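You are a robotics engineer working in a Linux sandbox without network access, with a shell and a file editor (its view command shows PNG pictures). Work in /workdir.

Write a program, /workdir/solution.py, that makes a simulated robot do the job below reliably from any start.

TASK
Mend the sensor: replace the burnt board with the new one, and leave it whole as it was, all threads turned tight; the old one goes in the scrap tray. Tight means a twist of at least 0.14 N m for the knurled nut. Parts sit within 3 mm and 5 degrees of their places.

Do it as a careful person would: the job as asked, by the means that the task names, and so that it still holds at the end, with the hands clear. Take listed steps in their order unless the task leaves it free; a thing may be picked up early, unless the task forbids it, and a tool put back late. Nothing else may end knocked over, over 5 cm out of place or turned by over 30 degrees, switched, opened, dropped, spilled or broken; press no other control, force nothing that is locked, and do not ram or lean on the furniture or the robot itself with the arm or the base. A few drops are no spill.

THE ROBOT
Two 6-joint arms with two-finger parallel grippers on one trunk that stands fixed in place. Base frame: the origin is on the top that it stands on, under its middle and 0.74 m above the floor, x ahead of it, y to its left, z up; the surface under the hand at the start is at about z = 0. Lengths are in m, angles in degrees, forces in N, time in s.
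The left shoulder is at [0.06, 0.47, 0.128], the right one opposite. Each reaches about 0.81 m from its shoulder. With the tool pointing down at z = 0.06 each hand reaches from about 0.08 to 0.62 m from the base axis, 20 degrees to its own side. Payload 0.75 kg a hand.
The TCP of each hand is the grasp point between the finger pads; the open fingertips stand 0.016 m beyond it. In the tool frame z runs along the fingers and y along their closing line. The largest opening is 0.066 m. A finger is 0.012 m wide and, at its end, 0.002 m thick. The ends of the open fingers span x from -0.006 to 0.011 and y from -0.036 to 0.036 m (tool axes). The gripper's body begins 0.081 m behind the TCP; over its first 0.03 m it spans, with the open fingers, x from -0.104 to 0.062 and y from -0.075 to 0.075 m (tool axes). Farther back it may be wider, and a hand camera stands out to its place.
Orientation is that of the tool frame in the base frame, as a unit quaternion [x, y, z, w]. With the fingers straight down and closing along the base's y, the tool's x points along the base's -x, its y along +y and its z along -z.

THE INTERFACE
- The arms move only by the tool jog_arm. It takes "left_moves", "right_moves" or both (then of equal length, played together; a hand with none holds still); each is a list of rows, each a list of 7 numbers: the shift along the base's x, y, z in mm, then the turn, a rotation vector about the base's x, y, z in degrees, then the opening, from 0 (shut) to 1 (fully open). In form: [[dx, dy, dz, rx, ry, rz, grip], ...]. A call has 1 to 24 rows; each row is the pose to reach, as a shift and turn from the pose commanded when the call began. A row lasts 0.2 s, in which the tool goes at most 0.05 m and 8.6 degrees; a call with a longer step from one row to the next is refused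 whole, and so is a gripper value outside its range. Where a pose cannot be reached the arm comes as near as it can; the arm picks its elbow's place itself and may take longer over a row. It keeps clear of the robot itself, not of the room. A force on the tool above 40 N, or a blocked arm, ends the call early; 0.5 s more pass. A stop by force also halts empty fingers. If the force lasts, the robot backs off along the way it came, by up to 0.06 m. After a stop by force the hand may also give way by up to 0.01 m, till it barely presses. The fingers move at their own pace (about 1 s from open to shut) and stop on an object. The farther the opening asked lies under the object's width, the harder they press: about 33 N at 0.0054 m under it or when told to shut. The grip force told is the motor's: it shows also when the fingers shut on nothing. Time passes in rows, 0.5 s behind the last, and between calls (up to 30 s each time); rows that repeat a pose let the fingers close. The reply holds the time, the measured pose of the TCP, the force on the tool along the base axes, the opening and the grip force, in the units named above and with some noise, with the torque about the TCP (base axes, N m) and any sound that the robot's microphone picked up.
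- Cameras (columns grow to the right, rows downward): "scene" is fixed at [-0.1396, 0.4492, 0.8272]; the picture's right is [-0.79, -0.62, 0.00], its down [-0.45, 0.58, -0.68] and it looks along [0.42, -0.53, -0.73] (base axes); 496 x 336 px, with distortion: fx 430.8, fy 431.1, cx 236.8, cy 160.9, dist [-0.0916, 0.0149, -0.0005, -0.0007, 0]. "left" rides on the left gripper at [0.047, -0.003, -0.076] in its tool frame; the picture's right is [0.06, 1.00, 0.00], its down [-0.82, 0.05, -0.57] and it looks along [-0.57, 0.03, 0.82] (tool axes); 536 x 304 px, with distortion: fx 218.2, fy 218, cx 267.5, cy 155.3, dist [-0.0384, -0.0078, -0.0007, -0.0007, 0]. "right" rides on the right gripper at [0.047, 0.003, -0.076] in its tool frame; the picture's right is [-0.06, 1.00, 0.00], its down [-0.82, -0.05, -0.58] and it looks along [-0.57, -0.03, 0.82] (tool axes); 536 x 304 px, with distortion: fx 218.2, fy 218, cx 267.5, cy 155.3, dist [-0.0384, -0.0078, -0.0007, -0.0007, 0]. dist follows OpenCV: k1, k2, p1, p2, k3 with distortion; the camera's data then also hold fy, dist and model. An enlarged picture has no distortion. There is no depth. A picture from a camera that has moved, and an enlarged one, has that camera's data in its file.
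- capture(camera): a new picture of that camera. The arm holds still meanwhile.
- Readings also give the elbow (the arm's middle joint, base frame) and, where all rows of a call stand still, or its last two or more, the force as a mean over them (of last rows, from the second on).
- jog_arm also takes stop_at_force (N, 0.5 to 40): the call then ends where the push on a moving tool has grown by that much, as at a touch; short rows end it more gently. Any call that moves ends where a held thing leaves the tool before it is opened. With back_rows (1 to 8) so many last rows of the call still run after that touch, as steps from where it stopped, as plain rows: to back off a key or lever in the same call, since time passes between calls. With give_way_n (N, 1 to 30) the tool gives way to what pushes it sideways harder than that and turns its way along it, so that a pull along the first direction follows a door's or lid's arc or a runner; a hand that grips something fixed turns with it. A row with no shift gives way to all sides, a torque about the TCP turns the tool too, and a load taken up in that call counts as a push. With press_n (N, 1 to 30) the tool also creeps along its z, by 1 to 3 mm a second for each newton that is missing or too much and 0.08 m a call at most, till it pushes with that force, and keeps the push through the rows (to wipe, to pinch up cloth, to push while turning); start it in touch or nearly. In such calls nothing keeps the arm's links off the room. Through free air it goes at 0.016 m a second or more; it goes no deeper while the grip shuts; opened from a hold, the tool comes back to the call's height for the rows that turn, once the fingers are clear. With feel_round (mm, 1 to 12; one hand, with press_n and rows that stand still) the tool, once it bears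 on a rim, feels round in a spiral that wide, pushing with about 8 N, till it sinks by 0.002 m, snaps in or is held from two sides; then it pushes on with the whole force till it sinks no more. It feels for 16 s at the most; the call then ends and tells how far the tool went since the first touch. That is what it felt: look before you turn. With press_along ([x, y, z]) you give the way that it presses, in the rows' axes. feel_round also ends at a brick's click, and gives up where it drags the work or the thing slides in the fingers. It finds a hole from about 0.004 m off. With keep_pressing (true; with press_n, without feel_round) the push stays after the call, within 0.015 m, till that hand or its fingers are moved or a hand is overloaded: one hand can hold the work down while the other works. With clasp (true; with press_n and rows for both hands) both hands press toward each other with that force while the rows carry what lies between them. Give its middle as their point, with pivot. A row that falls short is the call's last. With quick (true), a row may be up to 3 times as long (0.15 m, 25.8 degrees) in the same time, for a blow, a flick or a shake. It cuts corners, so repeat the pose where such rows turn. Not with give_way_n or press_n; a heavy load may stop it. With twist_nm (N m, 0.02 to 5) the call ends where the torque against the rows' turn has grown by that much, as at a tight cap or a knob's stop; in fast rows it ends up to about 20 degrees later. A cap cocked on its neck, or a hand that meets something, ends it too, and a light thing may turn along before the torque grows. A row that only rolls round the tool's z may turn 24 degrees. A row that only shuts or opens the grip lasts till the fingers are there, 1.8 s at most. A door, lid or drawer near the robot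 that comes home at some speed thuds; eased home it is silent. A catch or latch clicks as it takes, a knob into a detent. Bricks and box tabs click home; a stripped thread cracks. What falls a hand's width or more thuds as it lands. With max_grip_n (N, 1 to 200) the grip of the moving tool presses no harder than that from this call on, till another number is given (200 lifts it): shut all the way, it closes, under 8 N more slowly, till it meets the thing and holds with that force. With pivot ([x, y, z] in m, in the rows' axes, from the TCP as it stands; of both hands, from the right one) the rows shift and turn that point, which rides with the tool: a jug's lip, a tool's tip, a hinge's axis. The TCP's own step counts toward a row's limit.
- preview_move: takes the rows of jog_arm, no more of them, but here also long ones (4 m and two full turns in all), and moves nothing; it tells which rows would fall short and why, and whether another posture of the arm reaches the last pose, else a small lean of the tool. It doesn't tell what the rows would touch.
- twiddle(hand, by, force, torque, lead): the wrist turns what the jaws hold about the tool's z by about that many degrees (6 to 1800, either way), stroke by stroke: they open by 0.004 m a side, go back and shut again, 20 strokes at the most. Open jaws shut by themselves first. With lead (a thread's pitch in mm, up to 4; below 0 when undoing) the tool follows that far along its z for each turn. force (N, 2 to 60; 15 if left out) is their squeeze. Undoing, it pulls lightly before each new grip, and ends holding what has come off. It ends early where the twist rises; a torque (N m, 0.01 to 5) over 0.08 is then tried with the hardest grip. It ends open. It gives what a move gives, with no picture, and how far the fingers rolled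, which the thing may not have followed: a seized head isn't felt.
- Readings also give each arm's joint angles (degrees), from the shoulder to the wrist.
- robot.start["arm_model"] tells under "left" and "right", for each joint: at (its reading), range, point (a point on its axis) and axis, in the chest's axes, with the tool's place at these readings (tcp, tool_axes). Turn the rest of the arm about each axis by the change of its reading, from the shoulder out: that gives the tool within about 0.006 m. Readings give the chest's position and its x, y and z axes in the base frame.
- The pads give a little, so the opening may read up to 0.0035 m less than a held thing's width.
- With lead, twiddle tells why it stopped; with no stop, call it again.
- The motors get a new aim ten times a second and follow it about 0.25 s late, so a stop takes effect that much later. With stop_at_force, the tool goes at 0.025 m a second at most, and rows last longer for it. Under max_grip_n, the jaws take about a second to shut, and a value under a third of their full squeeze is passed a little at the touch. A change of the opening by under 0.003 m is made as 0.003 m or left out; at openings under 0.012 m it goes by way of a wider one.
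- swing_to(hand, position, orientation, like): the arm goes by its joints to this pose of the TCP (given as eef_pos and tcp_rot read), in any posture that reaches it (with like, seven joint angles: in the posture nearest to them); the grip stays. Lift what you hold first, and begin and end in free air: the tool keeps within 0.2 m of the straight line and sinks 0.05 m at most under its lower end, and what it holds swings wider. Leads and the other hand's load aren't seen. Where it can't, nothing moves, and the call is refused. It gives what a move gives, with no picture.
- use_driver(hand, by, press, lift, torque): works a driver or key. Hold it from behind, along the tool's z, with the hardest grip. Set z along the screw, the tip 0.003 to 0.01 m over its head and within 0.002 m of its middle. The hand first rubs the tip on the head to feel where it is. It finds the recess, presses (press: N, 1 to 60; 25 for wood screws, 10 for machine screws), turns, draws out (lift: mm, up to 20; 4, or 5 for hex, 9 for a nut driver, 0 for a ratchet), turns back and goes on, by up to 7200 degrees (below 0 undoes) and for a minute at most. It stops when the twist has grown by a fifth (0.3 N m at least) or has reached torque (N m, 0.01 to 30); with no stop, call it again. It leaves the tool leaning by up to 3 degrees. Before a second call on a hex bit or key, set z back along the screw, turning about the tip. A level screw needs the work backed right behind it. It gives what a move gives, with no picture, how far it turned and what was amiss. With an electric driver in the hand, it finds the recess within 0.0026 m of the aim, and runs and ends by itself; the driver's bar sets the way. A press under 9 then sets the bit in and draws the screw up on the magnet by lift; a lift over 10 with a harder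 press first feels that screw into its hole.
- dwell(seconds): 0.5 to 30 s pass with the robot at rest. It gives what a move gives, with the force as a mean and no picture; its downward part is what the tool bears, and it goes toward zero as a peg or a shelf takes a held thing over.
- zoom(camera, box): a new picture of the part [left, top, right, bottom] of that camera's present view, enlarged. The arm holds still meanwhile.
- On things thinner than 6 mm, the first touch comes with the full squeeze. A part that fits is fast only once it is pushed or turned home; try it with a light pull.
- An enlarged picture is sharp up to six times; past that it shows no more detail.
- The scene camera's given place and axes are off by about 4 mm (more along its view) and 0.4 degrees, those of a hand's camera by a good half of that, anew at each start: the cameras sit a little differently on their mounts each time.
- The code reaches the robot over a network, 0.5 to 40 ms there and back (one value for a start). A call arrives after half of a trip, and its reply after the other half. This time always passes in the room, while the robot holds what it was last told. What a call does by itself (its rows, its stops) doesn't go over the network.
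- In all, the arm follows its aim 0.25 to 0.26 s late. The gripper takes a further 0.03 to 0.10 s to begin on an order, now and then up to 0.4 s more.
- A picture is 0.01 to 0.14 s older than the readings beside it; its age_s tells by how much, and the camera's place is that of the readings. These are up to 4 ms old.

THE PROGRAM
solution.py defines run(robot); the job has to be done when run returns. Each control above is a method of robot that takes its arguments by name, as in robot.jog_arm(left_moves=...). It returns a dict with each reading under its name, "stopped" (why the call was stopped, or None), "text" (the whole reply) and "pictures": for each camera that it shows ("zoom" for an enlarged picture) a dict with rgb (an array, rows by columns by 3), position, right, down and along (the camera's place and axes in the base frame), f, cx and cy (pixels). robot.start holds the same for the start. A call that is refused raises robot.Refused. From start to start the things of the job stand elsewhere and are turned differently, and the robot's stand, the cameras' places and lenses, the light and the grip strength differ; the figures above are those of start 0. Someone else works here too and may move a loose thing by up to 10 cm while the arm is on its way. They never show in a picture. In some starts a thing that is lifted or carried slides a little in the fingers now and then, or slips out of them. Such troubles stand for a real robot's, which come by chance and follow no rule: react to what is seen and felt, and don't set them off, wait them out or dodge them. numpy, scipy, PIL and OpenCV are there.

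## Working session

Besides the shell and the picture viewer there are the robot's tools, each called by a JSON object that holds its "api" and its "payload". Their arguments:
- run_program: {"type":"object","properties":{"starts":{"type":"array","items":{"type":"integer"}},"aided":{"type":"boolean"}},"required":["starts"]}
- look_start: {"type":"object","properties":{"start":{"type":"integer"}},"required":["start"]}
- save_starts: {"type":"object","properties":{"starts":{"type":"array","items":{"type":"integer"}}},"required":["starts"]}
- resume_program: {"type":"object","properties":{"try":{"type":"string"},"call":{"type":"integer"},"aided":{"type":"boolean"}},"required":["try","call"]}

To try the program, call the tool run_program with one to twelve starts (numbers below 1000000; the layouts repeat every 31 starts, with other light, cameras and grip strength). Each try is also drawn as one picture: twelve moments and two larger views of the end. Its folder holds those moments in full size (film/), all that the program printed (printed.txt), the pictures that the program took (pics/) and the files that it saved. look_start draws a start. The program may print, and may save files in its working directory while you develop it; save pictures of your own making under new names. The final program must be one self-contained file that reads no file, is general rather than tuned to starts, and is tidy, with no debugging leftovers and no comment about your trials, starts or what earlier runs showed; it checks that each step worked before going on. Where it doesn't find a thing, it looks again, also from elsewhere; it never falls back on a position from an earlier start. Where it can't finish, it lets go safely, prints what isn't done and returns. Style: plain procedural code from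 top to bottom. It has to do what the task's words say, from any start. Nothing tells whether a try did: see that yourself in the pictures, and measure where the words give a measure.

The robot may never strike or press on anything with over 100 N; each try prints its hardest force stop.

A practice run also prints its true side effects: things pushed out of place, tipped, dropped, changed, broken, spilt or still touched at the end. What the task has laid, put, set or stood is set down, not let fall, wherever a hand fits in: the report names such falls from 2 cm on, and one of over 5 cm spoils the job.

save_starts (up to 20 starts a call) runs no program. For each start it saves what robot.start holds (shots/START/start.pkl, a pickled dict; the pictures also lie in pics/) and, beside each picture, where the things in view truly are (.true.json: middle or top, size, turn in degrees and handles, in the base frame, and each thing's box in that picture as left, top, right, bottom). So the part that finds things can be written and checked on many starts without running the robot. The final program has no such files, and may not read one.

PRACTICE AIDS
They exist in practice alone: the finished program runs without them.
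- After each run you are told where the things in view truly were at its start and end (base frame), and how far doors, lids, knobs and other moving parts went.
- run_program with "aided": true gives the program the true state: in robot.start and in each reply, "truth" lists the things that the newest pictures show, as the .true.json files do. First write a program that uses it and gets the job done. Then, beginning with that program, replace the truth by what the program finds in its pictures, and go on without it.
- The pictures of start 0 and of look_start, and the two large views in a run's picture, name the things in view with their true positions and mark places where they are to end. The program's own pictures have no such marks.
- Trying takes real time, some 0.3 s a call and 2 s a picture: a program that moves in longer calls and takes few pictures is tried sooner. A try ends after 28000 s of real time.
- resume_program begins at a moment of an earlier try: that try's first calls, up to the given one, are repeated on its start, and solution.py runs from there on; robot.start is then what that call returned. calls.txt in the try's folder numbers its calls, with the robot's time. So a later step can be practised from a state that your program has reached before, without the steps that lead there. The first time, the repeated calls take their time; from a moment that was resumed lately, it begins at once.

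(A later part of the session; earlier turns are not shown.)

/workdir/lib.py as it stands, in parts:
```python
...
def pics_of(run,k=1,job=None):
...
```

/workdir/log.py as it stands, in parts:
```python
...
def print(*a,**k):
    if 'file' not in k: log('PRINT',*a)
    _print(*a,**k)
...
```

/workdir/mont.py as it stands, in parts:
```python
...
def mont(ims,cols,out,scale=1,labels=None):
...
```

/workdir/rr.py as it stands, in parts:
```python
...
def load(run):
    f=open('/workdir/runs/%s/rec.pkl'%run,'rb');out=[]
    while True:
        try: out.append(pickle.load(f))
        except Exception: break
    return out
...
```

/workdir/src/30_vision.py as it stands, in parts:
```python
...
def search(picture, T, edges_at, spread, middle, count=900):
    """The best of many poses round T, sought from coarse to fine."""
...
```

```bash
cd /workdir; cat src/60_job.py src/90_run.py; cat dev.py log.py mk.sh mkx.sh rr.py lib.py
```

```text
# ---------------------------------------------------------------- handling

GRIP = 30.0  # N
NUT_OPENING = 32.0
NUT_LEVEL = 74.5  # the fingertips' height when they turn a nut: on its side, but above the gel
STROKE = 165.0  # the wrist rolls between minus and plus this
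TIGHT = 0.28  # N m as read, which leaves the required 0.14 a margin for the wrist's friction


def come_down(arm, goal, opening):
    """Lowers the open fingers round a thing."""
    travel(arm, raised(goal, 22), opening)
    settle(arm, raised(goal, 18), 1.5, 4, 1.5, 4)
    if go(arm, goal, 7, free=False) or gap(goal, tool(arm))[2] > 4.5:
        raise Trouble("the fingers met something on their way down")
    settle(arm, goal, 1.0, 1.0, 1.2, 5)
    relax(arm)


def shut_on(arm, name):
    set_fingers(arm, 0, max_grip_n=GRIP)
    if not -4 < arm["width"] - 2 * KINDS[name]["half"][1] < 2:
        raise Trouble("the fingers did not get the %s" % name)


def hold(job, arm, name, P):
    """Notes that the thing at P is now in the fingers, which centre it."""
    grasp = inv(tool(arm)) @ P
    grasp[1, 3] = 0
    arm["held"] = dict(name=name, width=arm["width"], grasp=grasp, cover=KINDS[name]["shape"])
    job["on"].pop(name, None)


def pick(job, arm, name, P):
    P = radial(arm, P) if name in NUTS else facing(arm, P)
    thing = KINDS[name]
    come_down(arm, hand_at(P, 0 if name in NUTS else 3, 0, thing["depth"]), min(OPENING, 2 * thing["half"][1] + 22))
    shut_on(arm, name)
    top = STUD_TOP + 6 if name in job["on"] else P[2, 3] + 15
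    hold(job, arm, name, P)
    go(arm, raised(tool(arm), top - P[2, 3]), 6, free=False)


def measure_grasp(arm):
    """Sees how the thing sits in the fingers. Tells whether that could be made out."""
    held = arm["held"]
    thing, guess = KINDS[held["name"]], tool(arm) @ held["grasp"]
    picture = dict(take(arm, corners(guess, thing, 6)), of_held=True)
    for spread in ((1.5, 0.7, 1.5, 1.5, 2.5, 1.5), (5, 1, 4, 2, 10, 2)):
        found = fit(picture, guess, thing, spread)
        if found["score"] > (0.45 if held["name"] in NUTS else 0.6):
            held["grasp"] = inv(tool(arm)) @ found["pose"]
            return True
    return False


def load_to(arm, P):
    """The tool's pose that brings the held thing to P."""
    return P @ inv(arm["held"]["grasp"])


def let_go(job, arm):
    held, arm["held"] = arm["held"], None
    job["places"][held["name"]] = levelled(tool(arm) @ held["grasp"])
    relax(arm)
    set_fingers(arm, min(OPENING, arm["width"] + 10))
    go(arm, raised(tool(arm), 30), 10)


def set_down(job, arm, P):
    """Lowers the held thing till it stands at P, and lets go."""
    travel(arm, load_to(arm, raised(P, 40)))
    measure_grasp(arm)
    go(arm, load_to(arm, raised(P, 12)), 12)
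    stopped = go(arm, load_to(arm, raised(P, -1.5)), 4, free=False)
    if stopped or gap(load_to(arm, P), tool(arm))[2] > 5:
        job["bare"] &= norm(GRID[..., :2] - P[:2, 3], axis=-1) > 40
        raise Trouble("the %s met something where it was to be set down" % arm["held"]["name"])
    let_go(job, arm)


def put_on_studs(job, arm):
    """Threads the held part onto both studs, or the held nut onto its stud, and sets it down there."""
    name = arm["held"]["name"]
    glance(job, arm, "sensor")
    seat = seat_of(job, name)
    seat = levelled(pose(seat[:3, 3] - job["places"]["sensor"][:3, 3]) @ facing(arm, job["places"]["sensor"]))
    clear = STUD_TOP - KINDS[name]["seat"]
    for dx, dy in ((0, 0), (0, 0), (1.2, 0), (-1.2, 0), (0, 1.2), (0, -1.2)):
        aim = seat @ flat(dx, dy)
        travel(arm, load_to(arm, raised(aim, clear + 14)))
        if not measure_grasp(arm):
            raise Trouble("it can't be seen how the %s sits in the fingers" % name)
        go(arm, load_to(arm, raised(aim, clear + 5)), 5)
        settle(arm, load_to(arm, raised(aim, clear + 4)), 0.6, 1.5, 1.0, 8)
        go(arm, load_to(arm, raised(aim, clear - 8)), 3, free=False)
        measure_grasp(arm)
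        now = tool(arm) @ arm["held"]["grasp"]
        if now[2, 3] - seat[2, 3] < clear - 4 and tilt_of(now) < 5:
            break
        go(arm, raised(tool(arm), 12), 5, free=False)
    else:
        raise Trouble("the %s does not go onto the studs" % name)
    go(arm, load_to(arm, raised(aim, -5)), 5, free=False)
    if abs(gap(load_to(arm, aim), tool(arm))[2]) > 3:
        raise Trouble("the %s does not come to rest on its seat" % name)
    job["doubt"] = name
    let_go(job, arm)


# ---------------------------------------------------------------- the nuts

def at_nut(job, arm, name, angle):
    """The tool's pose for turning the nut, with the wrist at this roll."""
    level = NUT_LEVEL + np.clip(job["on"][name] - NUT_SEAT, 0, NUT_LOOSE - NUT_SEAT) / 2
    return with_wrist(arm, hand_at(job["places"]["sensor"], KINDS[name]["x"], 0, level), angle)


def grip_nut(job, arm, name, angle):
    """With open fingers rolls the wrist to this angle, then centres on the nut as it is seen and grips it."""
    goal = at_nut(job, arm, name, angle)
    afar = norm(gap(tool(arm), goal)[:3]) > 9
    if afar:
        travel(arm, with_wrist(arm, raised(goal, 22), wrist(arm)), NUT_OPENING)
    roll(arm, angle - wrist(arm), NUT_OPENING)
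    if afar:
        watch_nut(job, arm, name)
        come_down(arm, at_nut(job, arm, name, angle), NUT_OPENING)
    for allowed in (1.1, 1.1, 1.6, 2.5):
        watch_nut(job, arm, name)
        goal = at_nut(job, arm, name, angle)
        settle(arm, goal, 0.8, 1.3, 1.3, 8)
        shut_on(arm, name)
        if norm(gap(tool(arm), goal)[:2]) < allowed:
            return
        relax(arm)
        set_fingers(arm, NUT_OPENING)
    raise Trouble("the fingers do not come to the middle of the %s" % name)


def pull_off(job, arm, name):
    """Pulls lightly on the gripped nut. If it rises and the sensor stays, takes it off; else gives way again."""
    before, stud = tool(arm), seat_of(job, name)
    go(arm, raised(before, 9), 4, free=False)
    if tool(arm)[2, 3] - before[2, 3] > 5:
        found = view_stud(job, arm, name)[1]
        risen = (found["pose"] @ flat(KINDS[name]["x"], 0, job["on"][name]))[2, 3] - stud[2, 3]
        if found["score"] > 0.5 and risen < 2.5:
            height = job["places"]["sensor"][2, 3] + NUT_LOOSE - before[2, 3]
            hold(job, arm, name, tool(arm) @ DOWN @ flat(0, 0, height))
            go(arm, raised(before, 22), 5, free=False)
            return True
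    go(arm, before, 4, free=False)
    relax(arm)
    return False


def unscrew(job, arm, name):
    """Turns the nut back, stroke by stroke, till it comes off its stud."""
    for _ in range(14):
        grip_nut(job, arm, name, -STROKE)
        bear_down(arm, 1)
        if roll(arm, 2 * STROKE, 0):
            raise Trouble("the hand was stopped in turning the %s" % name)
        relax(arm)
        job["on"][name] += STROKE / 180
        if job["on"][name] > NUT_LOOSE and pull_off(job, arm, name):
            return
    raise Trouble("the %s does not come off" % name)


def twist(arm):
    return abs(arm["reply"][arm["side"] + "_torque"][2])


def tighten(job, name):
    """Turns the nut down till the wrist reads the twist TIGHT, and sees that it then sits on the bezel."""
    arm = arm_for(job, "sensor")
    if job["seen by"].get("sensor") != arm["side"]:
        locate(job, arm, "sensor")
    tight = False
    for _ in range(14):
        grip_nut(job, arm, name, STROKE)
        left = job["on"][name] - NUT_SEAT
        bear_down(arm, 5)
        if name in job["tightened"] or roll(arm, -2 * STROKE, 0, 23 if left > 2 else 12, twist_nm=0.1):
            bear_down(arm, 5)
            for _ in range(12):
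                tight = tight or wrist(arm) > -STROKE - 2 and not roll(arm, -4, 0) and twist(arm) >= TIGHT
        job["tightened"].discard(name)
        relax(arm)
        job["on"][name] = max(job["on"][name] - STROKE / 180, NUT_SEAT)
        if tight:
            break
    set_fingers(arm, NUT_OPENING)
    go(arm, raised(tool(arm), 14), 7)
    if not (tight and watch_nut(job, arm, name) and job["on"][name] < NUT_SEAT + 1.5):
        raise Trouble("the %s is not down and tight" % name)
    job["tightened"].add(name)
    return True


# ---------------------------------------------------------------- the job

def advance(job, name, goal):
    """Carries the thing one stage toward the goal: table, sensor or scrap tray. True once it is seen to be there."""
    if job["doubt"]:
        locate(job, arm_for(job, "sensor"), "sensor")
    source = "sensor" if name in job["on"] else name
    if source == goal:
        return True
    if source == name and (goal == "table" or goal == "scrap tray" and in_tray(job, job["places"][name])):
        P = locate(job, arm_for(job, name), name, close=False)
        return goal == "table" or in_tray(job, P)
    arm = arm_for(job, source, goal)
    direct = goal != "table" and reaches(arm, job["places"][goal])
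    if direct and job["seen by"].get(goal) != arm["side"]:
        locate(job, arm, goal)
    P = locate(job, arm, source)
    if not direct:
        chart(job, overview(arm))
        if goal != "table":
            job["places"].pop("relay", None)
        spot = free_spot(job, [arm] + [other for other in job["arms"] if other is not arm and goal != "table"], name)
    if source == "sensor" and name in NUTS:
        unscrew(job, arm, name)
    else:
        pick(job, arm, name, seat_of(job, name) if source == "sensor" else P)
    if not direct:
        set_down(job, arm, spot)
    elif goal == "sensor":
        put_on_studs(job, arm)
    else:
        glance(job, arm, goal)
        set_down(job, arm, raised(facing(arm, job["places"][goal]), TRAY_FLOOR))
    return False


def free_hand(job):
    """Sets down whatever the working hand holds, opens it and lifts it clear."""
    arm = job["arm"]
    relax(arm)
    if arm["held"]:
        name = arm["held"]["name"]
        go(arm, within_reach(arm, raised(tool(arm), max(5, CLEAR + TIP - tool(arm)[2, 3]))), 6, free=False)
        set_down(job, arm, free_spot(job, [arm], name))
    elif tool(arm)[2, 3] < CLEAR + TIP:
        set_fingers(arm, min(OPENING, arm["width"] + 10))
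        go(arm, within_reach(arm, raised(tool(arm), CLEAR + TIP - tool(arm)[2, 3])), 10)


def persist(job, name, step, *details):
    """Repeats a step on a thing till it tells that it is done; after a mishap it starts from what is seen."""
    mishaps = 0
    while mishaps < 7:
        try:
            if mishaps:
                free_hand(job)
            for _ in range(4):
                if step(job, name, *details):
                    return
            raise Trouble("the %s does not get there" % name)
        except (Trouble, job["robot"].Refused) as trouble:
            print("Trying again:", trouble)
            mishaps += 1
            arm = job["arm"]
            job["seen by"].clear()
            if name in KINDS and "seat" in KINDS[name]:
                if isinstance(trouble, Slip) or name not in job["places"]:
                    job["places"][name] = levelled(tool(arm) @ DOWN, 0)
                if reaches(arm, job["places"]["sensor"]):
                    job["on"].pop(name, None)
                    job["doubt"] = name
    raise Trouble("too many mishaps")


def get_bearings(job, _):
    """Finds sensor, new board and tray, gauges both arms on them and maps the bare table."""
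    wanted = ("sensor", "new board", "scrap tray")
    pictures = survey(job, wanted, *((230, 190), (280, 100), (240, 300))[job["surveys"] % 3])
    job["surveys"] += 1
    for name in wanted:
        if name not in job["places"]:
            raise Trouble("the %s is not to be seen" % name)
    for arm in sorted(job["arms"], key=lambda arm: -norm(to_shoulder(arm, job["places"]["sensor"]))):
        if not arm["views"]:
            near = [name for name in wanted if norm(to_shoulder(arm, job["places"][name])) < REACH - 15]
            learn_arm(job, use(job, arm), near[0] if near else "sensor")
        for picture in pictures[arm["side"]]:
            picture["pose"] = forward(arm, picture["q"] + arm["offset"])[0] @ picture["mount"]
            chart(job, picture)
    note_places(job, [name for name in wanted if name not in job["seen by"]], pictures)
    if not all(reaches(arm, job["places"]["sensor"]) for arm in job["arms"]):
        job["places"]["relay"] = free_spot(job, job["arms"], "relay")
    return True


def fasten(job, name):
    """Brings the nut onto its stud, if it is not there, and turns it tight."""
    return advance(job, name, "sensor") and tighten(job, name)


def new_job(robot):
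    arms = [new_arm(robot, side) for side in ("left", "right")]
    on = {name: KINDS[name]["seat"] for name in ["burnt board"] + COVER} | dict.fromkeys(NUTS, NUT_SEAT)
    return {"robot": robot, "arms": arms, "arm": arms[0], "on": on, "doubt": None, "places": {}, "seen by": {},
            "bare": np.zeros(GRID.shape[:2], bool), "surveys": 0, "tightened": set()}


STEPS = ([("find the things", "things", get_bearings)]
         + [("take the %s off" % name, name, advance, "table") for name in NUTS + COVER[::-1]]
         + [("put the burnt board in the scrap tray", "burnt board", advance, "scrap tray")]
         + [("put the %s on" % name, name, advance, "sensor") for name in ["new board"] + COVER]
         + [("screw the %s on" % name, name, fasten) for name in NUTS]
         + [("check that the %s has stayed tight" % NUTS[0], NUTS[0], fasten)])


def run(robot):
    job = new_job(robot)
    done = 0
    try:
        for _, name, step, *details in STEPS:
            persist(job, name, step, *details)
            done += 1
        print("The sensor is mended, both nuts are tight and the burnt board is in the scrap tray.")
    except Trouble as trouble:
        print("Stopped (%s). Not done: %s." % (trouble, "; ".join(step[0] for step in STEPS[done:])))
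    for _ in range(3):
        try:
            free_hand(job)
            for arm in job["arms"]:
                rest(arm)
            return
        except (Trouble, robot.Refused) as trouble:
            print("In clearing the hands:", trouble)


import pickle,time
np.set_printoptions(precision=2,suppress=True,linewidth=220)
class Rec:
    def __init__(s,r):
        s.r=r;s.start=r.start;s.Refused=r.Refused;s.n=0;s.t=0;s.f=open('rec.pkl','wb');s.truth=r.start.get('truth');s.dump('start',{},r.start)
    def dump(s,name,kw,rep):
        if isinstance(rep,dict):
            rep=dict(rep);rep['pictures']={k:dict(v,rgb=cv2.imencode('.png',v['rgb'])[1]) for k,v in rep.get('pictures',{}).items()}
        pickle.dump((name,kw,rep),s.f);s.f.flush()
    def __getattr__(s,name):
        def call(**kw):
            s.n+=1
            try: rep=getattr(s.r,name)(**kw)
            except s.Refused as e:
                s.dump(name,kw,str(e));raise
            s.dump(name,kw,rep)
            if rep.get('truth'): s.truth=rep['truth']
            s.t=rep.get('time_s',s.t)
            return rep
        return call
def show(arm,tag='',goal=None):
    T=tool(arm);r=arm['reply'];h=arm['side']
    print('[%d]'%arm['robot'].n,tag,'t%.0f'%r['time_s'],T[:3,3].round(1) if goal is None else gap(goal,T).round(1),'sl',slack(arm).round(1),'F',arm['force'].round(),'Tz',r[h+'_torque'][2],'w%.1f'%arm['width'],r[h+'_gripper_force'],r['stopped'] or '')
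def extra(arm):
    print('   ',[l for l in arm['reply']['text'].split('\n') if not l.startswith(('left','right','chest','time_s'))])
def truth(robot,*names):
    print('    true',*[(t['name'].split()[-1],[round(1000*c) for c in t['centre']],t['yaw'],t['tilt']) for t in robot.truth if t['name'] in names])
def keep(name,*things):
    pickle.dump([{k:v for k,v in t.items() if k!='robot'} if isinstance(t,dict) else t for t in things],open(name+'.pkl','wb'))
def restore(robot,path):
    things=pickle.load(open('/workdir/runs/'+path+'.pkl','rb'))
    for t in things:
        if isinstance(t,dict) and 'side' in t: t['robot']=robot
    return things

LOG=open('log.txt','w');JOB={}
def log(*a):
    r=JOB.get('robot');print('[%d %.0f]'%(r.n,r.t) if r else '',*a,file=LOG,flush=True)
def f1(v): return '('+' '.join('%.1f'%x for x in v)+')'
TN={'sensor':'sensor base','new board':'board','window':'acrylic window','bezel':'sensor bezel','near nut':'knurled nut','far nut':'knurled nut'}
def tru(name):
    return [(round(1000*t['centre'][0]),round(1000*t['centre'][1]),round(1000*t['foot_top_z'][0]),t['yaw'],t['tilt']) for t in (JOB['robot'].truth or []) if t['name']==TN.get(name,name)]
def wrapf(name,after=None,before=None):
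    f=globals()[name]
    def g(*a,**k):
        if before: before(*a,**k)
        r=f(*a,**k)
        if after: after(r,*a,**k)
        return r
    globals()[name]=g
def st(arm): return 'F%s Tz%.2f w%.1f %s'%(f1(arm['force']),arm['reply'][arm['side']+'_torque'][2],arm['width'],(arm['reply']['stopped'] or '')[:90])
QUIET=[0];PROBE=True
def rec_after(r,picture,guess,thing,spread):
    if not QUIET[0]: log('   rec %.2f n%d'%(r['score'],r['points']),f1(gap(np.eye(4),inv(guess)@r['pose'])),'tilt %.1f'%tilt_of(r['pose']))
wrapf('fit',rec_after)
wrapf('recognise',lambda r,*a:log('     colour -> %.2f'%r['score']) if not QUIET[0] and r['score']<0.62 else None)
wrapf('watch_nut',lambda r,job,arm,name:log(' watch',name,r,'%.1f'%job['on'].get(name,0),f1([*job['places']['sensor'][:3,3],yaw_of(job['places']['sensor'])]),tru('sensor'),[t[2] for t in tru(name)]))
wrapf('glance',lambda r,job,arm,name:log(' glanced',name))
wrapf('pull_off',lambda r,job,arm,name:log(' pulled',r))
def q_on(*a,**k): QUIET[0]=1
def q_off(r,*a,**k):
    QUIET[0]=0
    if r: log('   cand',[('%.2f'%s,f1(P[:2,3])) for s,P in r])
wrapf('candidates',q_off,q_on)
wrapf('locate',lambda r,job,arm,name,**k:log(' located',arm['side'],name,f1([*r[:3,3],yaw_of(r)]),tru(name),{n:round(z,1) for n,z in job['on'].items() if 'nut' in n} if name=='sensor' else '',len(job['on'])))
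def go_after(r,arm,goal,step=35,opening=None,free=True,**k):
    e=gap(goal,tool(arm))
    if not free or r or norm(e[:3])>6: log('  go z%.0f'%(goal[2,3]-TIP),f1(e),st(arm))
wrapf('go',go_after)
wrapf('settle',lambda r,arm,goal,*a,**k:log('  settle',r,f1(gap(goal,tool(arm)))) if (len(a)<4 or a[3]>0) else None)
wrapf('roll',lambda r,arm,angle,opening,*a,**k:log('  roll %d'%angle,'wr%.0f sl%.1f'%(wrist(arm),slack(arm)[5]),f1(tool(arm)[:3,3]),st(arm)) if opening==0 or r else None)
wrapf('shut_on',lambda r,arm,name:log('  shut',name,f1(tool(arm)[:3,3]),st(arm)))
wrapf('measure_grasp',lambda r,arm:log('  grasp',r,f1(gap(np.eye(4),DOWN@arm['held']['grasp'])),tru(arm['held']['name']),tru('sensor')))
wrapf('free_spot',lambda r,job,arms,name:log(' spot',name,f1([*r[:2,3],yaw_of(r)])))
wrapf('learn_arm',lambda r,job,arm,name:log(' learned',arm['side'],name,f1(arm['offset']),f1(job['places'][name][:3,3]),tru(name)))
wrapf('find_mount',lambda r,arm:log(' mount',r))
def save(job,name,step,*d):
    JOB.update(job);k=[s[1:] for s in STEPS[JOB.get('k',0):]].index((name,step,*d))+JOB.get('k',0);JOB['k']=k+1
    log('STEP',k,STEPS[k][0])
    if PROBE and STEPS[k][0]=='take the bezel off':
        for n in NUTS:
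            job['doubt']=n;log('PROBE');locate(job,job['arm'],'sensor');job['on'].pop(n,None)
    arms=[{a:v for a,v in arm.items() if a!='robot'} for arm in job['arms']]
    pickle.dump((k,dict(job,robot=None,arms=arms,arm=[a is job['arm'] for a in job['arms']].index(True))),open('job%d_%d.pkl'%(k,job['robot'].n),'wb'))
wrapf('persist',None,save)
_print=print
def print(*a,**k):
    if 'file' not in k: log('PRINT',*a)
    _print(*a,**k)
_run=run
def run(robot):
    robot=Rec(robot)
    if RESUME:
        k,job=pickle.load(open('/workdir/runs/'+RESUME,'rb'));job['robot']=robot
        for a in job['arms']: a['robot']=robot;read(a,robot.start)
        job['arm']=job['arms'][job['arm']];globals()['new_job']=lambda r:job;del STEPS[:k]
    if ONLY: STEPS[:]=[STEPS[k] for k in ONLY]
    _run(robot);log('END')
#!/bin/bash
# usage: mk.sh [RESUME] [ONLY]
cd /workdir; (cat src/*.py dev.py; echo "RESUME=${1:-None};ONLY=${2:-None}"; cat log.py) > solution.py; python3 -m py_compile solution.py && echo ok
#!/bin/bash
cd /workdir; (cat src/*.py dev.py; echo "RESUME=${2:-None};ONLY=None"; cat log.py $1) > solution.py; python3 -m py_compile solution.py && echo ok
import pickle,sys,numpy as np,cv2
np.set_printoptions(precision=2,suppress=True,linewidth=220)
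def load(run):
    f=open('/workdir/runs/%s/rec.pkl'%run,'rb');out=[]
    while True:
        try: out.append(pickle.load(f))
        except Exception: break
    return out
def pic(rep):
    p=dict(list(rep['pictures'].values())[0]);p['rgb']=cv2.imdecode(p['rgb'],1);return p
if __name__=='__main__':
    R=load(sys.argv[1]);a,b=int(sys.argv[2]),int(sys.argv[3])
    for k,(n,kw,rep) in list(enumerate(R))[a:b+1]:
        h='left' if 'left_moves' in kw or kw.get('hand')=='left' or n=='start' else 'right'
        if isinstance(rep,str) or h+'_eef_pos' not in rep: print(k,n,rep if isinstance(rep,str) else '');continue
        rows=np.array(kw.get(h+'_moves',[[0]]))
        print(k,h[0],len(rows),rows[-1],np.array(rep[h+'_eef_pos'])*1000,np.array(rep[h+'_joint angles'])[[0,1,3,4,5,6]],rep[h+'_wrist_force'],[l for l in rep['text'].split('\n') if not l.startswith(('left_','right_','chest','time_s'))])
import glob
exec(''.join(open(f).read() for f in sorted(glob.glob('/workdir/src/[1-8]*.py'))))
np.set_printoptions(precision=2,suppress=True,linewidth=220)
class Fake:
    def __init__(s,start): s.start=start
def ik(arm,C,q):
    q=q.copy()
    for _ in range(30):
        T,J=forward(arm,q);m=gap(T,C);st=np.linalg.solve(J.T@J+1e-4*np.eye(6),J.T@m);q+=st*min(1,15/abs(st).max())
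    return q
import pickle,rr
from mont import mont
def pictures_of(run,state,first=None):
    arm=pickle.load(open('/workdir/runs/'+state+'.pkl','rb'))[0]
    out={}
    for k,(n,kw,rep) in enumerate(rr.load(run)):
        if isinstance(rep,str): continue
        if arm['side']+'_eef_pos' in rep: read(arm,rep)
        if n in('zoom','capture'):
            p=rr.pic(rep);p.update(pose=camera(arm),q=arm['q'],mount=arm['mount'],width=arm['width'],held=None,tool=tool(arm),truth=rep.get('truth'));out[k]=p
    return arm,out
def overlay(pic,T,shape,scale=2,color=(255,0,255)):
    im=cv2.resize(pic['rgb'],None,fx=scale,fy=scale,interpolation=cv2.INTER_CUBIC)
    p,t=edges(pic,T,shape)
    for u,v in (project(pic,apply(T,p))+0.5)*scale-0.5: cv2.circle(im,(int(round(u)),int(round(v))),0,color,-1)
    return im
def topview(pic,T,z,a=55,b=32,s=10):
    X,Y=np.meshgrid(np.arange(-a,a,1/s),np.arange(-b,b,1/s))
    im=sample(pic['rgb'],project(pic,apply(T,np.stack([X,Y,0*X+z],-1))))
    for x in range(-50,51,10): 
        for y in range(-30,31,5): cv2.drawMarker(im,(int((x+a)*s),int((y+b)*s)),(255,0,255),cv2.MARKER_CROSS,5)
    return im
def job_of(run,k=1):
    f=sorted(glob.glob('/workdir/runs/%s/job%d_*.pkl'%(run,k)))[0]
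    return pickle.load(open(f,'rb'))[1]
def pics_of(run,k=1,job=None):
    job=job or job_of(run,k);out={}
    for n,(name,kw,rep) in enumerate(rr.load(run)):
        if isinstance(rep,str): continue
        for arm in job['arms']:
            if arm['side']+'_eef_pos' in rep: read(arm,rep)
        if name in('zoom','capture'):
            arm=job['arms'][kw['camera']=='right']
            p=rr.pic(rep);p.update(pose=camera(arm),q=arm['q'],mount=arm['mount'],width=arm['width'],held=None,tool=tool(arm),truth=rep.get('truth'),table=arm['table'],side=arm['side']);out[n]=p
    return job,out
def shrunk(p,k):
    q={a:b for a,b in p.items() if a not in('maps','colours')}
    q['rgb']=cv2.resize(p['rgb'],None,fx=k,fy=k,interpolation=cv2.INTER_AREA);q['f']=p['f']*k;q['cx']=(p['cx']+.5)*k-.5;q['cy']=(p['cy']+.5)*k-.5
    if 'fy' in q:q['fy']=p['fy']*k
    return q
```

```bash
cd /workdir/runs; ls | tail -15; for s in 0 3 23 29; do echo "=== $s"; n=$(grep -n "hand was stopped in turning" 021_start$s/log.txt | head -1 | cut -d: -f1); sed -n "$((n-22)),$((n+3))p" 021_start$s/log.txt | cut -c1-200; done
```

```text
019_start13
019_start16
019_start4
020_start13
020_start4
021_start0
021_start1
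021_start13
021_start16
021_start23
021_start26
021_start29
021_start3
021_start5
021_start7
=== 0
[213 278]    rec 0.86 n426 (0.5 -1.7 0.2 -1.2 -0.3 0.0) tilt 1.2
[213 278]    rec 0.98 n91 (-0.0 -0.0 0.0 0.0 -0.0 -0.0) tilt 1.2
[213 278]  watch far nut True 71.5 (185.9 66.6 0.1 58.8) [(186, 66, 0, -121.0, 0)] [0, 71]
[214 279]   settle True (0.4 0.2 0.6 0.2 0.3 0.1)
[215 281]   shut far nut (166.2 34.3 93.4) F(-0.3 0.2 0.2) Tz0.01 w18.6 
[217 285]   roll 330 wr164 sl0.7 (166.6 35.3 93.3) F(-2.5 4.1 7.9) Tz-0.02 w17.5 
[220 290]    rec 0.86 n445 (0.4 -1.9 0.3 -1.3 -0.3 0.0) tilt 1.3
[220 290]    rec 1.00 n91 (-0.0 -0.0 -0.1 0.0 -0.0 -0.0) tilt 1.3
[220 290]  watch far nut True 72.3 (185.9 66.6 0.2 58.9) [(186, 66, 0, -121.0, 0)] [0, 72]
[221 291]   settle True (0.1 -0.1 -1.0 0.3 0.4 -0.3)
[222 292]   shut far nut (166.6 33.9 92.4) F(-1.5 6.8 2.1) Tz0.02 w18.6 
[224 296]   roll 330 wr164 sl0.5 (166.4 33.8 92.7) F(-1.7 6.6 4.7) Tz-0.01 w18.6 
[226 299]   go z86 (0.1 -0.5 -2.3 -0.1 -0.1 -0.1) F(0.3 -2.2 -4.3) Tz0.00 w18.6 
[227 299]    rec 0.77 n312 (1.5 -4.7 4.7 -2.1 -0.6 -1.7) tilt 2.2
[228 300]   go z77 (0.0 0.0 -0.2 -0.1 0.1 -0.2) F(0.2 -0.6 5.9) Tz0.00 w18.6 
[229 301]  pulled False
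[231 305]    rec 0.86 n427 (0.2 -1.9 0.2 -1.2 -0.3 -0.2) tilt 1.2
[231 305]    rec 1.04 n91 (-0.0 -0.0 -0.1 0.0 -0.0 -0.0) tilt 1.2
[231 305]  watch far nut True 73.1 (186.0 66.3 0.1 58.6) [(186, 66, 0, -121.0, 0)] [0, 73]
[231 305]   settle True (0.2 -0.6 -0.1 -0.1 0.5 0.5)
[232 306]   shut far nut (166.9 33.3 93.6) F(-0.5 3.1 -0.3) Tz-0.03 w18.6 
[234 309]   roll 330 wr-5 sl0.0 (174.1 36.2 92.4) F(0.9 -0.6 1.1) Tz-0.02 w0.0 stopped in row 9 (left hand): the held thing left the tool; the commanded pose is now the 
[234 309] PRINT Trying again: the hand was stopped in turning the far nut
[239 315]    rec 0.74 n626 (-10.3 8.8 -0.6 -0.8 -0.0 14.1) tilt 0.8
[239 315]    rec 0.80 n710 (-12.5 9.5 -1.8 0.2 1.4 14.1) tilt 1.4
[241 316]    rec 0.76 n671 (0.9 -1.2 1.9 -0.9 -0.4 -0.1) tilt 1.0
=== 3
[230 315]   roll 330 wr165 sl-0.0 (214.9 -14.7 93.2) F(-0.5 4.3 1.7) Tz0.01 w18.0 
[233 320]    rec 0.84 n397 (0.0 -1.2 -0.1 -0.9 0.1 0.2) tilt 0.9
[233 320]    rec 0.99 n93 (-0.0 -0.0 -0.0 0.0 -0.0 -0.0) tilt 0.9
[233 320]  watch far nut True 72.2 (228.8 19.7 0.7 68.2) [(223, 20, 0, -112.0, 0)] [0, 72]
[241 326]   settle False (0.3 -1.3 1.0 -2.3 -0.4 0.1)
[242 328]   shut far nut (215.8 -16.8 94.3) F(-1.7 5.8 2.1) Tz0.00 w18.9 
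[245 330]    rec 0.85 n392 (-0.3 -1.6 -0.0 -1.0 0.2 0.2) tilt 1.0
[245 330]    rec 0.97 n93 (-0.0 -0.0 -0.0 0.0 -0.0 -0.0) tilt 1.0
[245 330]  watch far nut True 72.2 (228.9 19.6 0.8 68.4) [(223, 20, 0, -112.0, 0)] [0, 72]
[253 336]   settle False (-0.1 -0.1 0.2 -1.4 -0.2 0.0)
[254 337]   shut far nut (214.9 -15.7 94.0) F(-1.2 4.9 1.4) Tz-0.03 w18.9 
[256 342]   roll 330 wr165 sl-0.1 (215.0 -15.3 94.0) F(0.3 2.1 2.6) Tz0.00 w18.9 
[258 344]   go z87 (-0.3 0.3 -2.2 0.4 0.1 -0.0) F(1.2 -0.1 -5.3) Tz0.00 w18.9 
[259 344]    rec 0.74 n318 (-0.1 -2.7 2.8 -1.8 1.4 -0.7) tilt 2.3
[260 345]   go z78 (-0.2 -0.2 -0.2 -0.0 -0.1 -0.0) F(1.9 -2.6 5.7) Tz0.02 w18.9 
[261 346]  pulled False
[263 350]    rec 0.85 n401 (-0.4 -1.1 -0.3 -0.9 0.2 -0.2) tilt 0.9
[263 350]    rec 1.00 n93 (-0.0 -0.0 -0.2 0.0 -0.0 -0.0) tilt 0.9
[263 350]  watch far nut True 72.9 (228.7 19.5 0.6 68.2) [(223, 20, 0, -112.0, 0)] [0, 73]
[271 356]   settle False (0.3 -0.3 0.3 -1.8 -0.4 -0.1)
[272 357]   shut far nut (214.7 -15.4 94.1) F(-2.9 10.8 0.3) Tz0.03 w18.3 
[274 362]   roll 330 wr121 sl-0.3 (199.4 -18.1 90.9) F(-1.8 2.7 -1.2) Tz0.00 w0.0 stopped in row 15 (left hand): the held thing left the tool; the commanded pose is now the
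[274 362] PRINT Trying again: the hand was stopped in turning the far nut
[280 374]    rec 0.78 n676 (1.4 -0.5 0.2 -0.1 -0.1 2.8) tilt 0.2
[280 374]    rec 0.85 n702 (1.5 -0.5 0.3 -0.1 -0.2 2.9) tilt 0.2
[282 375]    rec 0.80 n672 (0.1 -0.1 -0.4 -0.3 -0.2 -0.0) tilt 0.3
=== 23
[376 444]  pulled False
[378 448]    rec 0.80 n451 (-3.5 3.0 -0.2 0.1 -0.1 -3.6) tilt 0.1
[378 448]    rec 0.83 n94 (0.1 0.1 0.1 -0.0 0.0 0.0) tilt 0.1
[378 448]  watch far nut True 73.9 (353.3 49.7 0.3 73.7) [(351, 50, 0, -106.0, 0)] [0, 72]
[386 454]   settle False (-0.7 0.9 0.1 -1.8 -1.2 -0.3)
[387 455]   shut far nut (341.6 14.2 94.5) F(2.6 -5.0 -1.1) Tz-0.03 w18.9 
[390 457]    rec 0.81 n459 (-0.0 0.8 0.1 -0.0 -0.1 -0.8) tilt 0.1
[390 457]    rec 0.82 n93 (0.1 0.1 0.0 -0.0 0.0 0.0) tilt 0.1
[390 457]  watch far nut True 73.9 (352.5 49.9 0.3 73.0) [(350, 50, 0, -107.0, 0)] [0, 72]
[398 464]   settle False (-0.6 0.5 -1.8 -1.3 -0.8 0.0)
[399 465]   shut far nut (341.1 13.7 92.3) F(4.0 -6.5 0.4) Tz-0.01 w18.9 
[401 469]   roll 330 wr165 sl0.1 (340.7 13.8 92.4) F(-0.7 2.0 3.3) Tz0.02 w18.9 
[403 471]   go z85 (0.1 -0.0 -2.0 -0.2 -0.1 0.0) F(0.5 -2.0 -4.1) Tz-0.02 w18.9 
[404 471]    rec 0.79 n295 (0.8 -3.0 3.9 -1.5 0.2 -2.2) tilt 1.5
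[405 473]   go z76 (-0.1 -0.3 1.1 -0.3 -0.3 0.0) F(0.0 -0.4 3.7) Tz0.02 w18.9 
[406 474]  pulled False
[408 478]    rec 0.82 n425 (-0.0 0.2 0.0 0.0 -0.2 0.1) tilt 0.2
[408 478]    rec 0.89 n93 (0.1 0.1 -0.1 -0.0 0.0 0.0) tilt 0.2
[408 478]  watch far nut True 74.7 (352.3 49.7 0.2 73.0) [(350, 50, 0, -107.0, 0)] [0, 73]
[416 484]   settle False (-0.8 0.8 0.6 -1.7 -1.3 -0.0)
[417 485]   shut far nut (340.9 13.8 94.3) F(0.0 1.6 3.3) Tz-0.05 w17.9 
[419 488]   roll 330 wr-39 sl-0.4 (350.6 25.6 92.9) F(4.4 -7.9 1.6) Tz0.01 w0.0 stopped in row 7 (left hand): the held thing left the tool; the commanded pose is now the 
[419 488] PRINT Trying again: the hand was stopped in turning the far nut
[424 493]    rec 0.78 n677 (-0.1 2.2 -0.0 0.4 -0.1 -0.7) tilt 0.5
[424 493]    rec 0.84 n702 (-0.1 2.2 -0.1 0.2 -0.2 -0.8) tilt 0.2
[426 494]    rec 0.79 n675 (-1.1 0.2 0.3 0.4 0.8 0.2) tilt 0.9
=== 29
[199 270]  watch far nut True 73.2 (216.8 38.3 -0.4 86.2) [(221, 38, 0, -93.0, 0)] [0, 71]
[204 274]   settle True (-0.1 0.1 0.4 -0.8 0.4 0.1)
[205 275]   shut far nut (214.5 0.9 93.4) F(-1.9 4.6 0.6) Tz-0.02 w18.6 
[207 280]   roll 330 wr164 sl0.5 (214.2 1.2 94.1) F(0.5 0.1 5.3) Tz-0.01 w17.9 
[209 282]   go z87 (-1.8 3.4 -6.4 1.2 0.3 -0.3) F(0.1 0.9 -11.1) Tz0.02 w17.5 
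[210 283]   go z78 (-2.7 1.4 0.1 0.5 0.3 -0.1) F(3.1 -8.7 3.1) Tz0.00 w17.5 
[211 284]  pulled False
[213 288]    rec 0.87 n382 (1.0 1.7 0.6 0.2 -0.3 -1.9) tilt 0.4
[213 288]    rec 1.02 n94 (0.0 0.0 0.2 0.0 -0.0 0.0) tilt 0.4
[213 288]  watch far nut True 74.4 (215.4 39.0 -0.0 84.2) [(219, 38, 0, -95.0, 0)] [0, 72]
[215 289]   settle True (0.2 -0.5 -0.1 -1.1 0.2 -0.2)
[216 290]   shut far nut (212.3 0.5 93.9) F(0.2 -2.2 -1.8) Tz0.01 w18.5 
[218 295]   roll 330 wr164 sl0.5 (211.3 -0.9 94.4) F(-0.2 1.3 2.6) Tz0.02 w17.5 
[220 297]   go z87 (-0.2 0.3 -4.3 0.2 0.1 -0.0) F(2.0 -2.8 -4.2) Tz0.05 w17.5 
[221 298]   go z78 (-0.1 -0.2 -0.4 -0.1 -0.0 -0.0) F(0.8 -1.5 5.4) Tz-0.02 w17.5 
[222 299]  pulled False
[224 303]    rec 0.87 n364 (0.9 1.2 0.4 0.4 -0.7 -0.1) tilt 0.8
[224 303]    rec 1.03 n93 (0.1 0.0 -0.0 0.0 0.0 0.0) tilt 0.8
[224 303]  watch far nut True 75.3 (214.8 39.0 -0.1 84.1) [(219, 38, 0, -95.0, 0)] [0, 73]
[225 304]   settle True (0.1 -0.3 0.7 -1.1 0.0 0.1)
[226 305]   shut far nut (210.6 1.5 94.3) F(0.2 -2.7 0.1) Tz0.05 w18.9 
[228 309]   roll 330 wr19 sl0.1 (207.4 7.5 94.1) F(-1.2 1.9 3.3) Tz-0.03 w0.0 stopped in row 10 (left hand): the held thing left the tool; the commanded pose is now the
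[228 309] PRINT Trying again: the hand was stopped in turning the far nut
[233 314]    rec 0.75 n624 (-13.7 12.5 1.1 0.7 1.7 16.3) tilt 1.9
[233 314]    rec 0.82 n648 (-13.7 12.4 1.3 0.5 1.6 16.2) tilt 1.7
[236 317]    rec 0.78 n674 (-2.7 0.7 -0.8 0.3 1.0 0.3) tilt 1.1
```

```bash
cd /workdir/runs; for s in 0 1 3 5 7 13 16 23 26 29; do echo "=== $s"; awk '/STEP 1 /,/STEP 3 /' 021_start$s/log.txt | grep -E "STEP|shut|roll|pulled|watch|PRINT" | python3 -c "
import sys,re
o=''
for l in sys.stdin:
    if 'STEP' in l: o+='\n'
    elif 'watch' in l: m=re.search(r'nut (True|False) ([\d.]+).*\[([\d, ]*)\]$',l); o+=' | h%s/%s'%(m.group(2),m.group(3).split(',')[-1].strip())
    elif 'shut' in l: o+=' s'+re.search(r' w([\d.]+)',l).group(1)
    elif 'roll' in l: o+='>'+re.search(r' w([\d.]+)',l).group(1)
    elif 'pulled' in l: o+=' P'+l.split()[-1][0]
    else: o+=' !!'
print(o[:900])
"; done
```

```text
=== 0

 | h67.0/67 | h67.0/67 s17.5>17.5 | h67.9/67 s18.6>18.2 | h68.8/67 s18.6>18.6 | h69.6/67 s17.5>17.5 | h70.5/67 s18.6>17.5 | h71.4/67 s18.6>17.9 | h72.2/67 s18.6>18.6 PT
 | h67.3/67 | h67.2/67 s17.9>17.5 | h68.0/68 s18.6>17.9 | h68.8/69 s18.6>18.6 | h69.7/70 s18.6>18.6 | h70.6/70 s17.5>17.5 | h71.5/71 s18.2 | h71.5/71 s18.6>17.5 | h72.3/72 s18.6>18.6 PF | h73.1/73 s18.6>0.0 !! | h0.0/73 !! !! !! !! !! !! !!
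=== 1

 | h67.3/67 | h67.4/67 s17.5>17.5 | h68.4/67 s18.4>17.5 | h69.3/67 s18.7>18.7 | h70.2/67 s18.6>18.6 | h71.1/67 s17.5>17.5 | h71.9/67 s18.6>18.4 | h72.8/67 s18.8>18.8 PT
 | h67.6/67 | h67.9/67 s17.5>17.5 | h68.8/68 s18.6>18.5 | h69.0/69 s18.8>18.8 | h70.2/70 s17.6>17.5 | h71.2/70 s18.5>17.6 | h72.2/71 s18.8>18.7 PF | h73.1/72 s18.5 | h72.5/72 s18.5>18.4 PT

=== 3

 | h67.0/67 | h67.8/67 s18.0>17.4 | h69.0/67 s18.6>18.6 | h70.1/67 s18.9>18.9 | h71.1/67 s17.7>17.4 | h72.0/67 s18.6>18.3 | h73.0/67 s18.9>18.9 PF | h73.8/67 s17.4>17.4 PT
 | h67.1/67 | h67.1/67 s18.6>17.4 | h67.9/68 s18.6>18.6 | h68.8/69 s18.9>18.6 | h69.6/70 s17.4>17.4 | h70.4/70 s18.6>17.4 | h71.3/71 s18.6>18.0 | h72.2/72 s18.9 | h72.2/72 s18.9>18.9 PF | h72.9/73 s18.3>0.0 !! | h72.7/73 | h72.5/73 !! | h70.7/73 | h71.6/73 !! | h72.6/73 | h72.5/73 !! | h72.7/73 | h72.4/73 !! | h70.7/73 | h71.5/73 | h72.2/73 s17.4>17.4 PF | h73.4/73 s18.6 | h73.6/73 s18.6>18.3 PF | h74.4/73 s18.9>18.9 PF | h74.4/73 s17.7>17.7 PT

=== 5

 | h67.6/67 | h67.9/67 s17.7>17.4 | h68.9/67 s18.6 | h69.0/67 s18.3>17.4 | h69.9/67 s18.6>18.6 | h70.7/67 s18.6>18.6 | h71.6/67 s17.4>17.4 | h72.6/67 s18.6>17.4 PF | h73.4/67 s18.6>18.6 PT
 | h67.1/67 | h67.2/67 s18.0>18.0 | h68.1/68 s17.7>17.4 | h69.0/69 s18.6>18.6 | h69.9/70 s18.6>18.6 | h70.8/70 s17.4>17.4 | h71.7/71 s18.6>18.3 | h72.6/72 s18.9>18.9 PT

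=== 7

 | h67.1/67 | h67.0/67 s18.7>18.5 | h68.0/67 s18.4 | h68.0/67 s18.7>18.5 | h68.9/67 s17.5>17.5 | h69.8/67 s18.5>17.5 | h70.7/67 s18.7>18.5 | h71.6/67 s18.7>18.7 | h72.5/67 s17.5 | h72.5/67 s17.5>17.5 PT
 | h67.8/67 | h68.1/67 s18.7>18.7 | h69.1/68 s18.4>18.2 | h70.1/69 s17.6>17.5 | h71.1/70 s18.7 | h71.1/70 s18.7>18.5 | h72.0/70 s18.7>18.7 | h72.9/71 s17.5>17.5 PF | h73.8/72 s18.5>17.5 PT

=== 13

 | h67.4/67 | h67.4/67 s18.4>18.4 | h68.3/67 s17.6>17.6 | h69.3/67 s18.8>18.4 | h70.2/67 s18.8>18.8 | h71.1/67 s17.6>17.6 | h72.0/67 s18.4>17.6 | h73.0/67 s18.8>18.4 PT
 | h67.2/67 | h67.3/67 s17.6>17.6 | h68.2/68 s18.4>17.6 | h69.0/69 s18.8>18.4 | h70.0/70 s18.8>18.8 | h71.0/70 s17.6>17.6 | h71.9/71 s18.4>17.6 | h72.8/72 s18.8>18.4 PT

=== 16

 | h67.1/67 | h67.0/67 s18.5>18.2 | h67.9/67 s17.8>17.5 | h68.8/67 s18.8>18.5 | h69.7/67 s18.8>18.8 | h70.6/67 s18.2>17.5 | h71.5/67 s18.2 | h71.5/67 s18.2>17.5 | h72.4/67 s18.8>18.5 PT
 | h67.0/67 | h67.2/67 s17.5>17.5 | h67.9/68 s18.5>18.2 | h68.9/69 s18.8>18.8 | h69.7/70 s17.5>17.5 | h70.6/70 s18.5>17.5 | h71.6/71 s18.8>18.5 | h72.4/72 s18.8>18.8 PT

=== 23

 | h67.0/67 !! | h68.5/67 | h67.1/67 !! | h67.2/67 | h67.2/67 !! | h68.4/67 | h67.2/67 | h67.0/67 s17.6>17.6 | h67.9/67 s18.6>18.6 | h68.7/67 s18.6>18.6 | h69.6/67 s17.6>17.6 | h70.5/67 s18.6>18.2 | h71.4/67 s18.9>18.9 | h72.3/67 s17.6 | h72.4/67 s17.9>17.6 PT
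 | h67.0/67 | h67.0/67 s18.2>17.6 | h68.8/68 s18.6 | h69.3/68 s17.9 | h69.4/68 s18.2>17.6 | h70.2/69 s18.6>17.6 | h71.0/69 s18.6>17.6 | h71.8/70 s18.6>17.6 | h72.8/71 s18.9 | h72.8/71 s18.9>18.6 PF | h73.9/72 s18.9 | h73.9/72 s18.9>18.9 PF | h74.7/73 s17.9>0.0 !! | h71.7/73 | h74.7/73 | h74.4/73 s17.6 | h74.3/73 s17.6>17.6 PT

=== 26

 | h67.4/67 | h67.6/67 s18.7>17.7 | h68.5/67 s18.7>18.4 | h69.4/67 s18.7>18.7 | h70.3/67 s17.3>17.3 | h71.3/67 s18.7>17.3 | h72.1/67 s18.7>17.7 PF | h73.0/67 s18.7>18.7 PT
 | h67.1/67 | h67.1/67 s17.7>17.3 | h68.1/68 s18.7>18.4 | h69.0/69 s18.7>18.7 | h69.9/70 s17.3>17.3 | h70.8/70 s18.7 | h70.8/70 s18.4>17.3 | h71.6/71 s18.7>18.4 | h72.6/72 s18.7>18.7 PT

=== 29

 | h67.2/67 | h67.3/67 s18.9>18.9 | h68.3/67 s17.5>17.5 | h69.2/67 s18.6>18.3 | h70.1/67 s18.9>18.9 | h71.0/67 s17.7>17.5 | h71.9/67 s18.5>17.5 | h72.8/67 s18.6>18.5 PT
 | h67.5/67 | h67.7/67 s18.6>18.5 | h68.6/68 s17.5>17.5 | h69.5/69 s18.6>18.5 | h70.3/70 s18.7>18.7 | h71.8/70 s17.5>17.5 | h73.2/71 s18.6>17.9 PF | h74.4/72 s18.5>17.5 PF | h75.3/73 s18.9>0.0 !! | h70.9/73 | h71.4/73 | h72.2/73 s18.7>18.6 PT
```

```bash
cd /workdir; python3 rr.py 021_start0 229 236 | cut -c1-520; cat mont.py
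```

```text
229 l 1 [ 0.2  -1.89  6.88 -0.95 -0.31 -0.28  0.  ] [165.7  39.4  90.5] [ 74.6  21.   87.8   3.8  72.3 163.8] [-0.8, 2.4, -2.5] ["left joints allow a turn about the tool's z of: [330.0, -10.0]"]
230 l 16 [-0.05 -0.    0.    1.86  0.95 31.14  0.48] [165.8  39.1  91.6] [  74.5   21.    87.7    4.1   72.4 -164.9] [-0.6, 4.4, -1.7] ["left joints allow a turn about the tool's z of: [10.0, -340.0]"]
231 zoom 
232 l 2 [ 0.  0.  0. -0.  0. -0.  0.] [166.2  39.1  91.6] [  74.5   21.    87.7    4.    72.4 -165. ] [-0.5, 3.1, -0.3] ["left joints allow a turn about the tool's z of: [10.0, -340.0]"]
233 l 1 [-0.38  2.5  -7.08  1.06  0.44  0.23  0.  ] [166.3  39.1  91.6] [  74.4   21.    87.7    4.    72.4 -165. ] [-0.3, 0.6, 8.1] ["left joints allow a turn about the tool's z of: [10.0, -340.0]"]
234 l 16 [  0.04   0.    -0.    -2.01  -0.37 -29.93   0.  ] [173.3  42.   90.4] [73.5 20.8 88.1  4.  72.1 -5.4] [0.9, -0.6, 1.1] ["left joints allow a turn about the tool's z of: [170.0, -180.0]", 'stopped in row 9 (left hand): the held thing left the tool; the commanded pose is now the measured one']
235 l 1 [ 1.02 -3.76  3.91 -1.82 -0.43  0.15  0.  ] [174.4  39.6  90.3] [73.4 20.8 88.1  4.  71.4 -5.4] [1.6, -2.8, -0.1] ["left joints allow a turn about the tool's z of: [170.0, -180.0]"]
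236 l 2 [ 0.    0.    0.   -0.   -0.   -0.    0.15] [180.3  40.3  90.7] [72.7 20.8 88.2  3.8 71.1 -5.9] [3.6, -5.9, 0.6] ["left joints allow a turn about the tool's z of: [170.0, -180.0]"]
import sys,numpy as np
from PIL import Image,ImageDraw
def mont(ims,cols,out,scale=1,labels=None):
    ims=[Image.open(i).convert('RGB') if isinstance(i,str) else Image.fromarray(i) for i in ims]
    if scale!=1: ims=[i.resize((int(i.width*scale),int(i.height*scale)),Image.LANCZOS) for i in ims]
    w=max(i.width for i in ims);h=max(i.height for i in ims)
    rows=(len(ims)+cols-1)//cols
    M=Image.new('RGB',(w*cols,h*rows))
    for k,i in enumerate(ims):
        if labels: ImageDraw.Draw(i).text((3,3),str(labels[k]),fill=(255,255,0))
        M.paste(i,((k%cols)*w,(k//cols)*h))
    M.save(out)
if __name__=='__main__':
    f=sys.argv[4:]
    mont(f,int(sys.argv[2]),sys.argv[1],float(sys.argv[3]),[x.split('/')[-1] for x in f])
```

```bash
cd /workdir; cat > t2.py <<'E'
import rr,sys
run=sys.argv[1];a,b=int(sys.argv[2]),int(sys.argv[3]);names=sys.argv[4:]
for k,(n,kw,rep) in list(enumerate(rr.load(run)))[a:b+1]:
    if n in('zoom','capture') and rep.get('truth'):
        print(k,[(t['name'].split()[-1],[round(1000*c,1) for c in t['centre']],t['yaw'],t['tilt']) for t in rep['truth'] if any(m in t['name'] for m in names)])
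E
python3 t2.py 021_start0 210 245 nut base; echo; python3 t2.py 021_start3 250 285 nut base; echo; python3 t2.py 021_start23 370 426 nut base
```

```text
213 [('base', [186.0, 66.0, 41.0], -121.0, 0), ('nut', [117.0, 139.0, 7.0], -179.0, 0), ('nut', [166.0, 33.0, 78.0], 66.0, 0)]
220 [('base', [186.0, 66.0, 41.0], -121.0, 0), ('nut', [117.0, 139.0, 7.0], -179.0, 0), ('nut', [166.0, 33.0, 79.0], 24.0, 0)]
227 [('base', [186.0, 66.0, 41.0], -121.0, 0), ('nut', [117.0, 139.0, 7.0], -179.0, 0), ('nut', [166.0, 32.0, 86.0], -9.0, 1)]
231 [('base', [186.0, 66.0, 41.0], -121.0, 0), ('nut', [117.0, 139.0, 7.0], -179.0, 0), ('nut', [166.0, 33.0, 79.0], -11.0, 0)]
239 [('base', [173.0, 62.0, 41.0], -107.0, 0), ('nut', [117.0, 139.0, 7.0], -179.0, 0), ('nut', [162.0, 26.0, 79.0], -90.0, 0)]
241 [('base', [173.0, 62.0, 41.0], -107.0, 0), ('nut', [117.0, 139.0, 7.0], -179.0, 0), ('nut', [162.0, 26.0, 79.0], -90.0, 0)]
245 [('base', [173.0, 62.0, 41.0], -107.0, 0), ('nut', [117.0, 139.0, 7.0], -179.0, 0), ('nut', [162.0, 26.0, 79.0], -90.0, 0)]

259 [('base', [223.0, 20.0, 41.0], -112.0, 0), ('nut', [122.0, 30.0, 7.0], -122.0, 0), ('nut', [209.0, -15.0, 86.0], 4.0, 2)]
263 [('base', [223.0, 20.0, 41.0], -112.0, 0), ('nut', [122.0, 30.0, 7.0], -122.0, 0), ('nut', [209.0, -16.0, 79.0], 4.0, 0)]
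280 [('base', [223.0, 21.0, 41.0], -109.0, 0), ('nut', [122.0, 30.0, 7.0], -122.0, 0), ('nut', [211.0, -15.0, 79.0], -36.0, 0)]
282 [('base', [223.0, 21.0, 41.0], -109.0, 0), ('nut', [122.0, 30.0, 7.0], -122.0, 0), ('nut', [211.0, -15.0, 79.0], -36.0, 0)]

374 [('base', [354.0, 53.0, 45.0], -103.0, 4), ('nut', [270.0, 111.0, 7.0], -129.0, 0), ('nut', [346.0, 18.0, 85.0], 9.0, 4)]
378 [('base', [351.0, 50.0, 41.0], -106.0, 0), ('nut', [270.0, 111.0, 7.0], -129.0, 0), ('nut', [341.0, 13.0, 79.0], 3.0, 0)]
390 [('base', [350.0, 50.0, 41.0], -107.0, 0), ('nut', [270.0, 111.0, 7.0], -129.0, 0), ('nut', [339.0, 13.0, 79.0], 2.0, 0)]
404 [('base', [350.0, 50.0, 41.0], -107.0, 0), ('nut', [270.0, 111.0, 7.0], -129.0, 0), ('nut', [340.0, 13.0, 87.0], -27.0, 2)]
408 [('base', [350.0, 50.0, 41.0], -107.0, 0), ('nut', [270.0, 111.0, 7.0], -129.0, 0), ('nut', [339.0, 13.0, 79.0], -27.0, 0)]
424 [('base', [349.0, 50.0, 41.0], -108.0, 0), ('nut', [270.0, 111.0, 7.0], -129.0, 0), ('nut', [337.0, 14.0, 79.0], -60.0, 0)]
426 [('base', [349.0, 50.0, 41.0], -108.0, 0), ('nut', [270.0, 111.0, 7.0], -129.0, 0), ('nut', [337.0, 14.0, 79.0], -60.0, 0)]
```

```bash
cd /workdir; python3 - <<'E'
from lib import *
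job,P=pics_of('021_start0')
ks=[k for k in P if 218<=k<=250]
print(ks)
mont([P[k]['rgb'] for k in ks],3,'m.png',1,ks)
E
```

```text
[220, 227, 231, 239, 241, 245, 248, 250]
```

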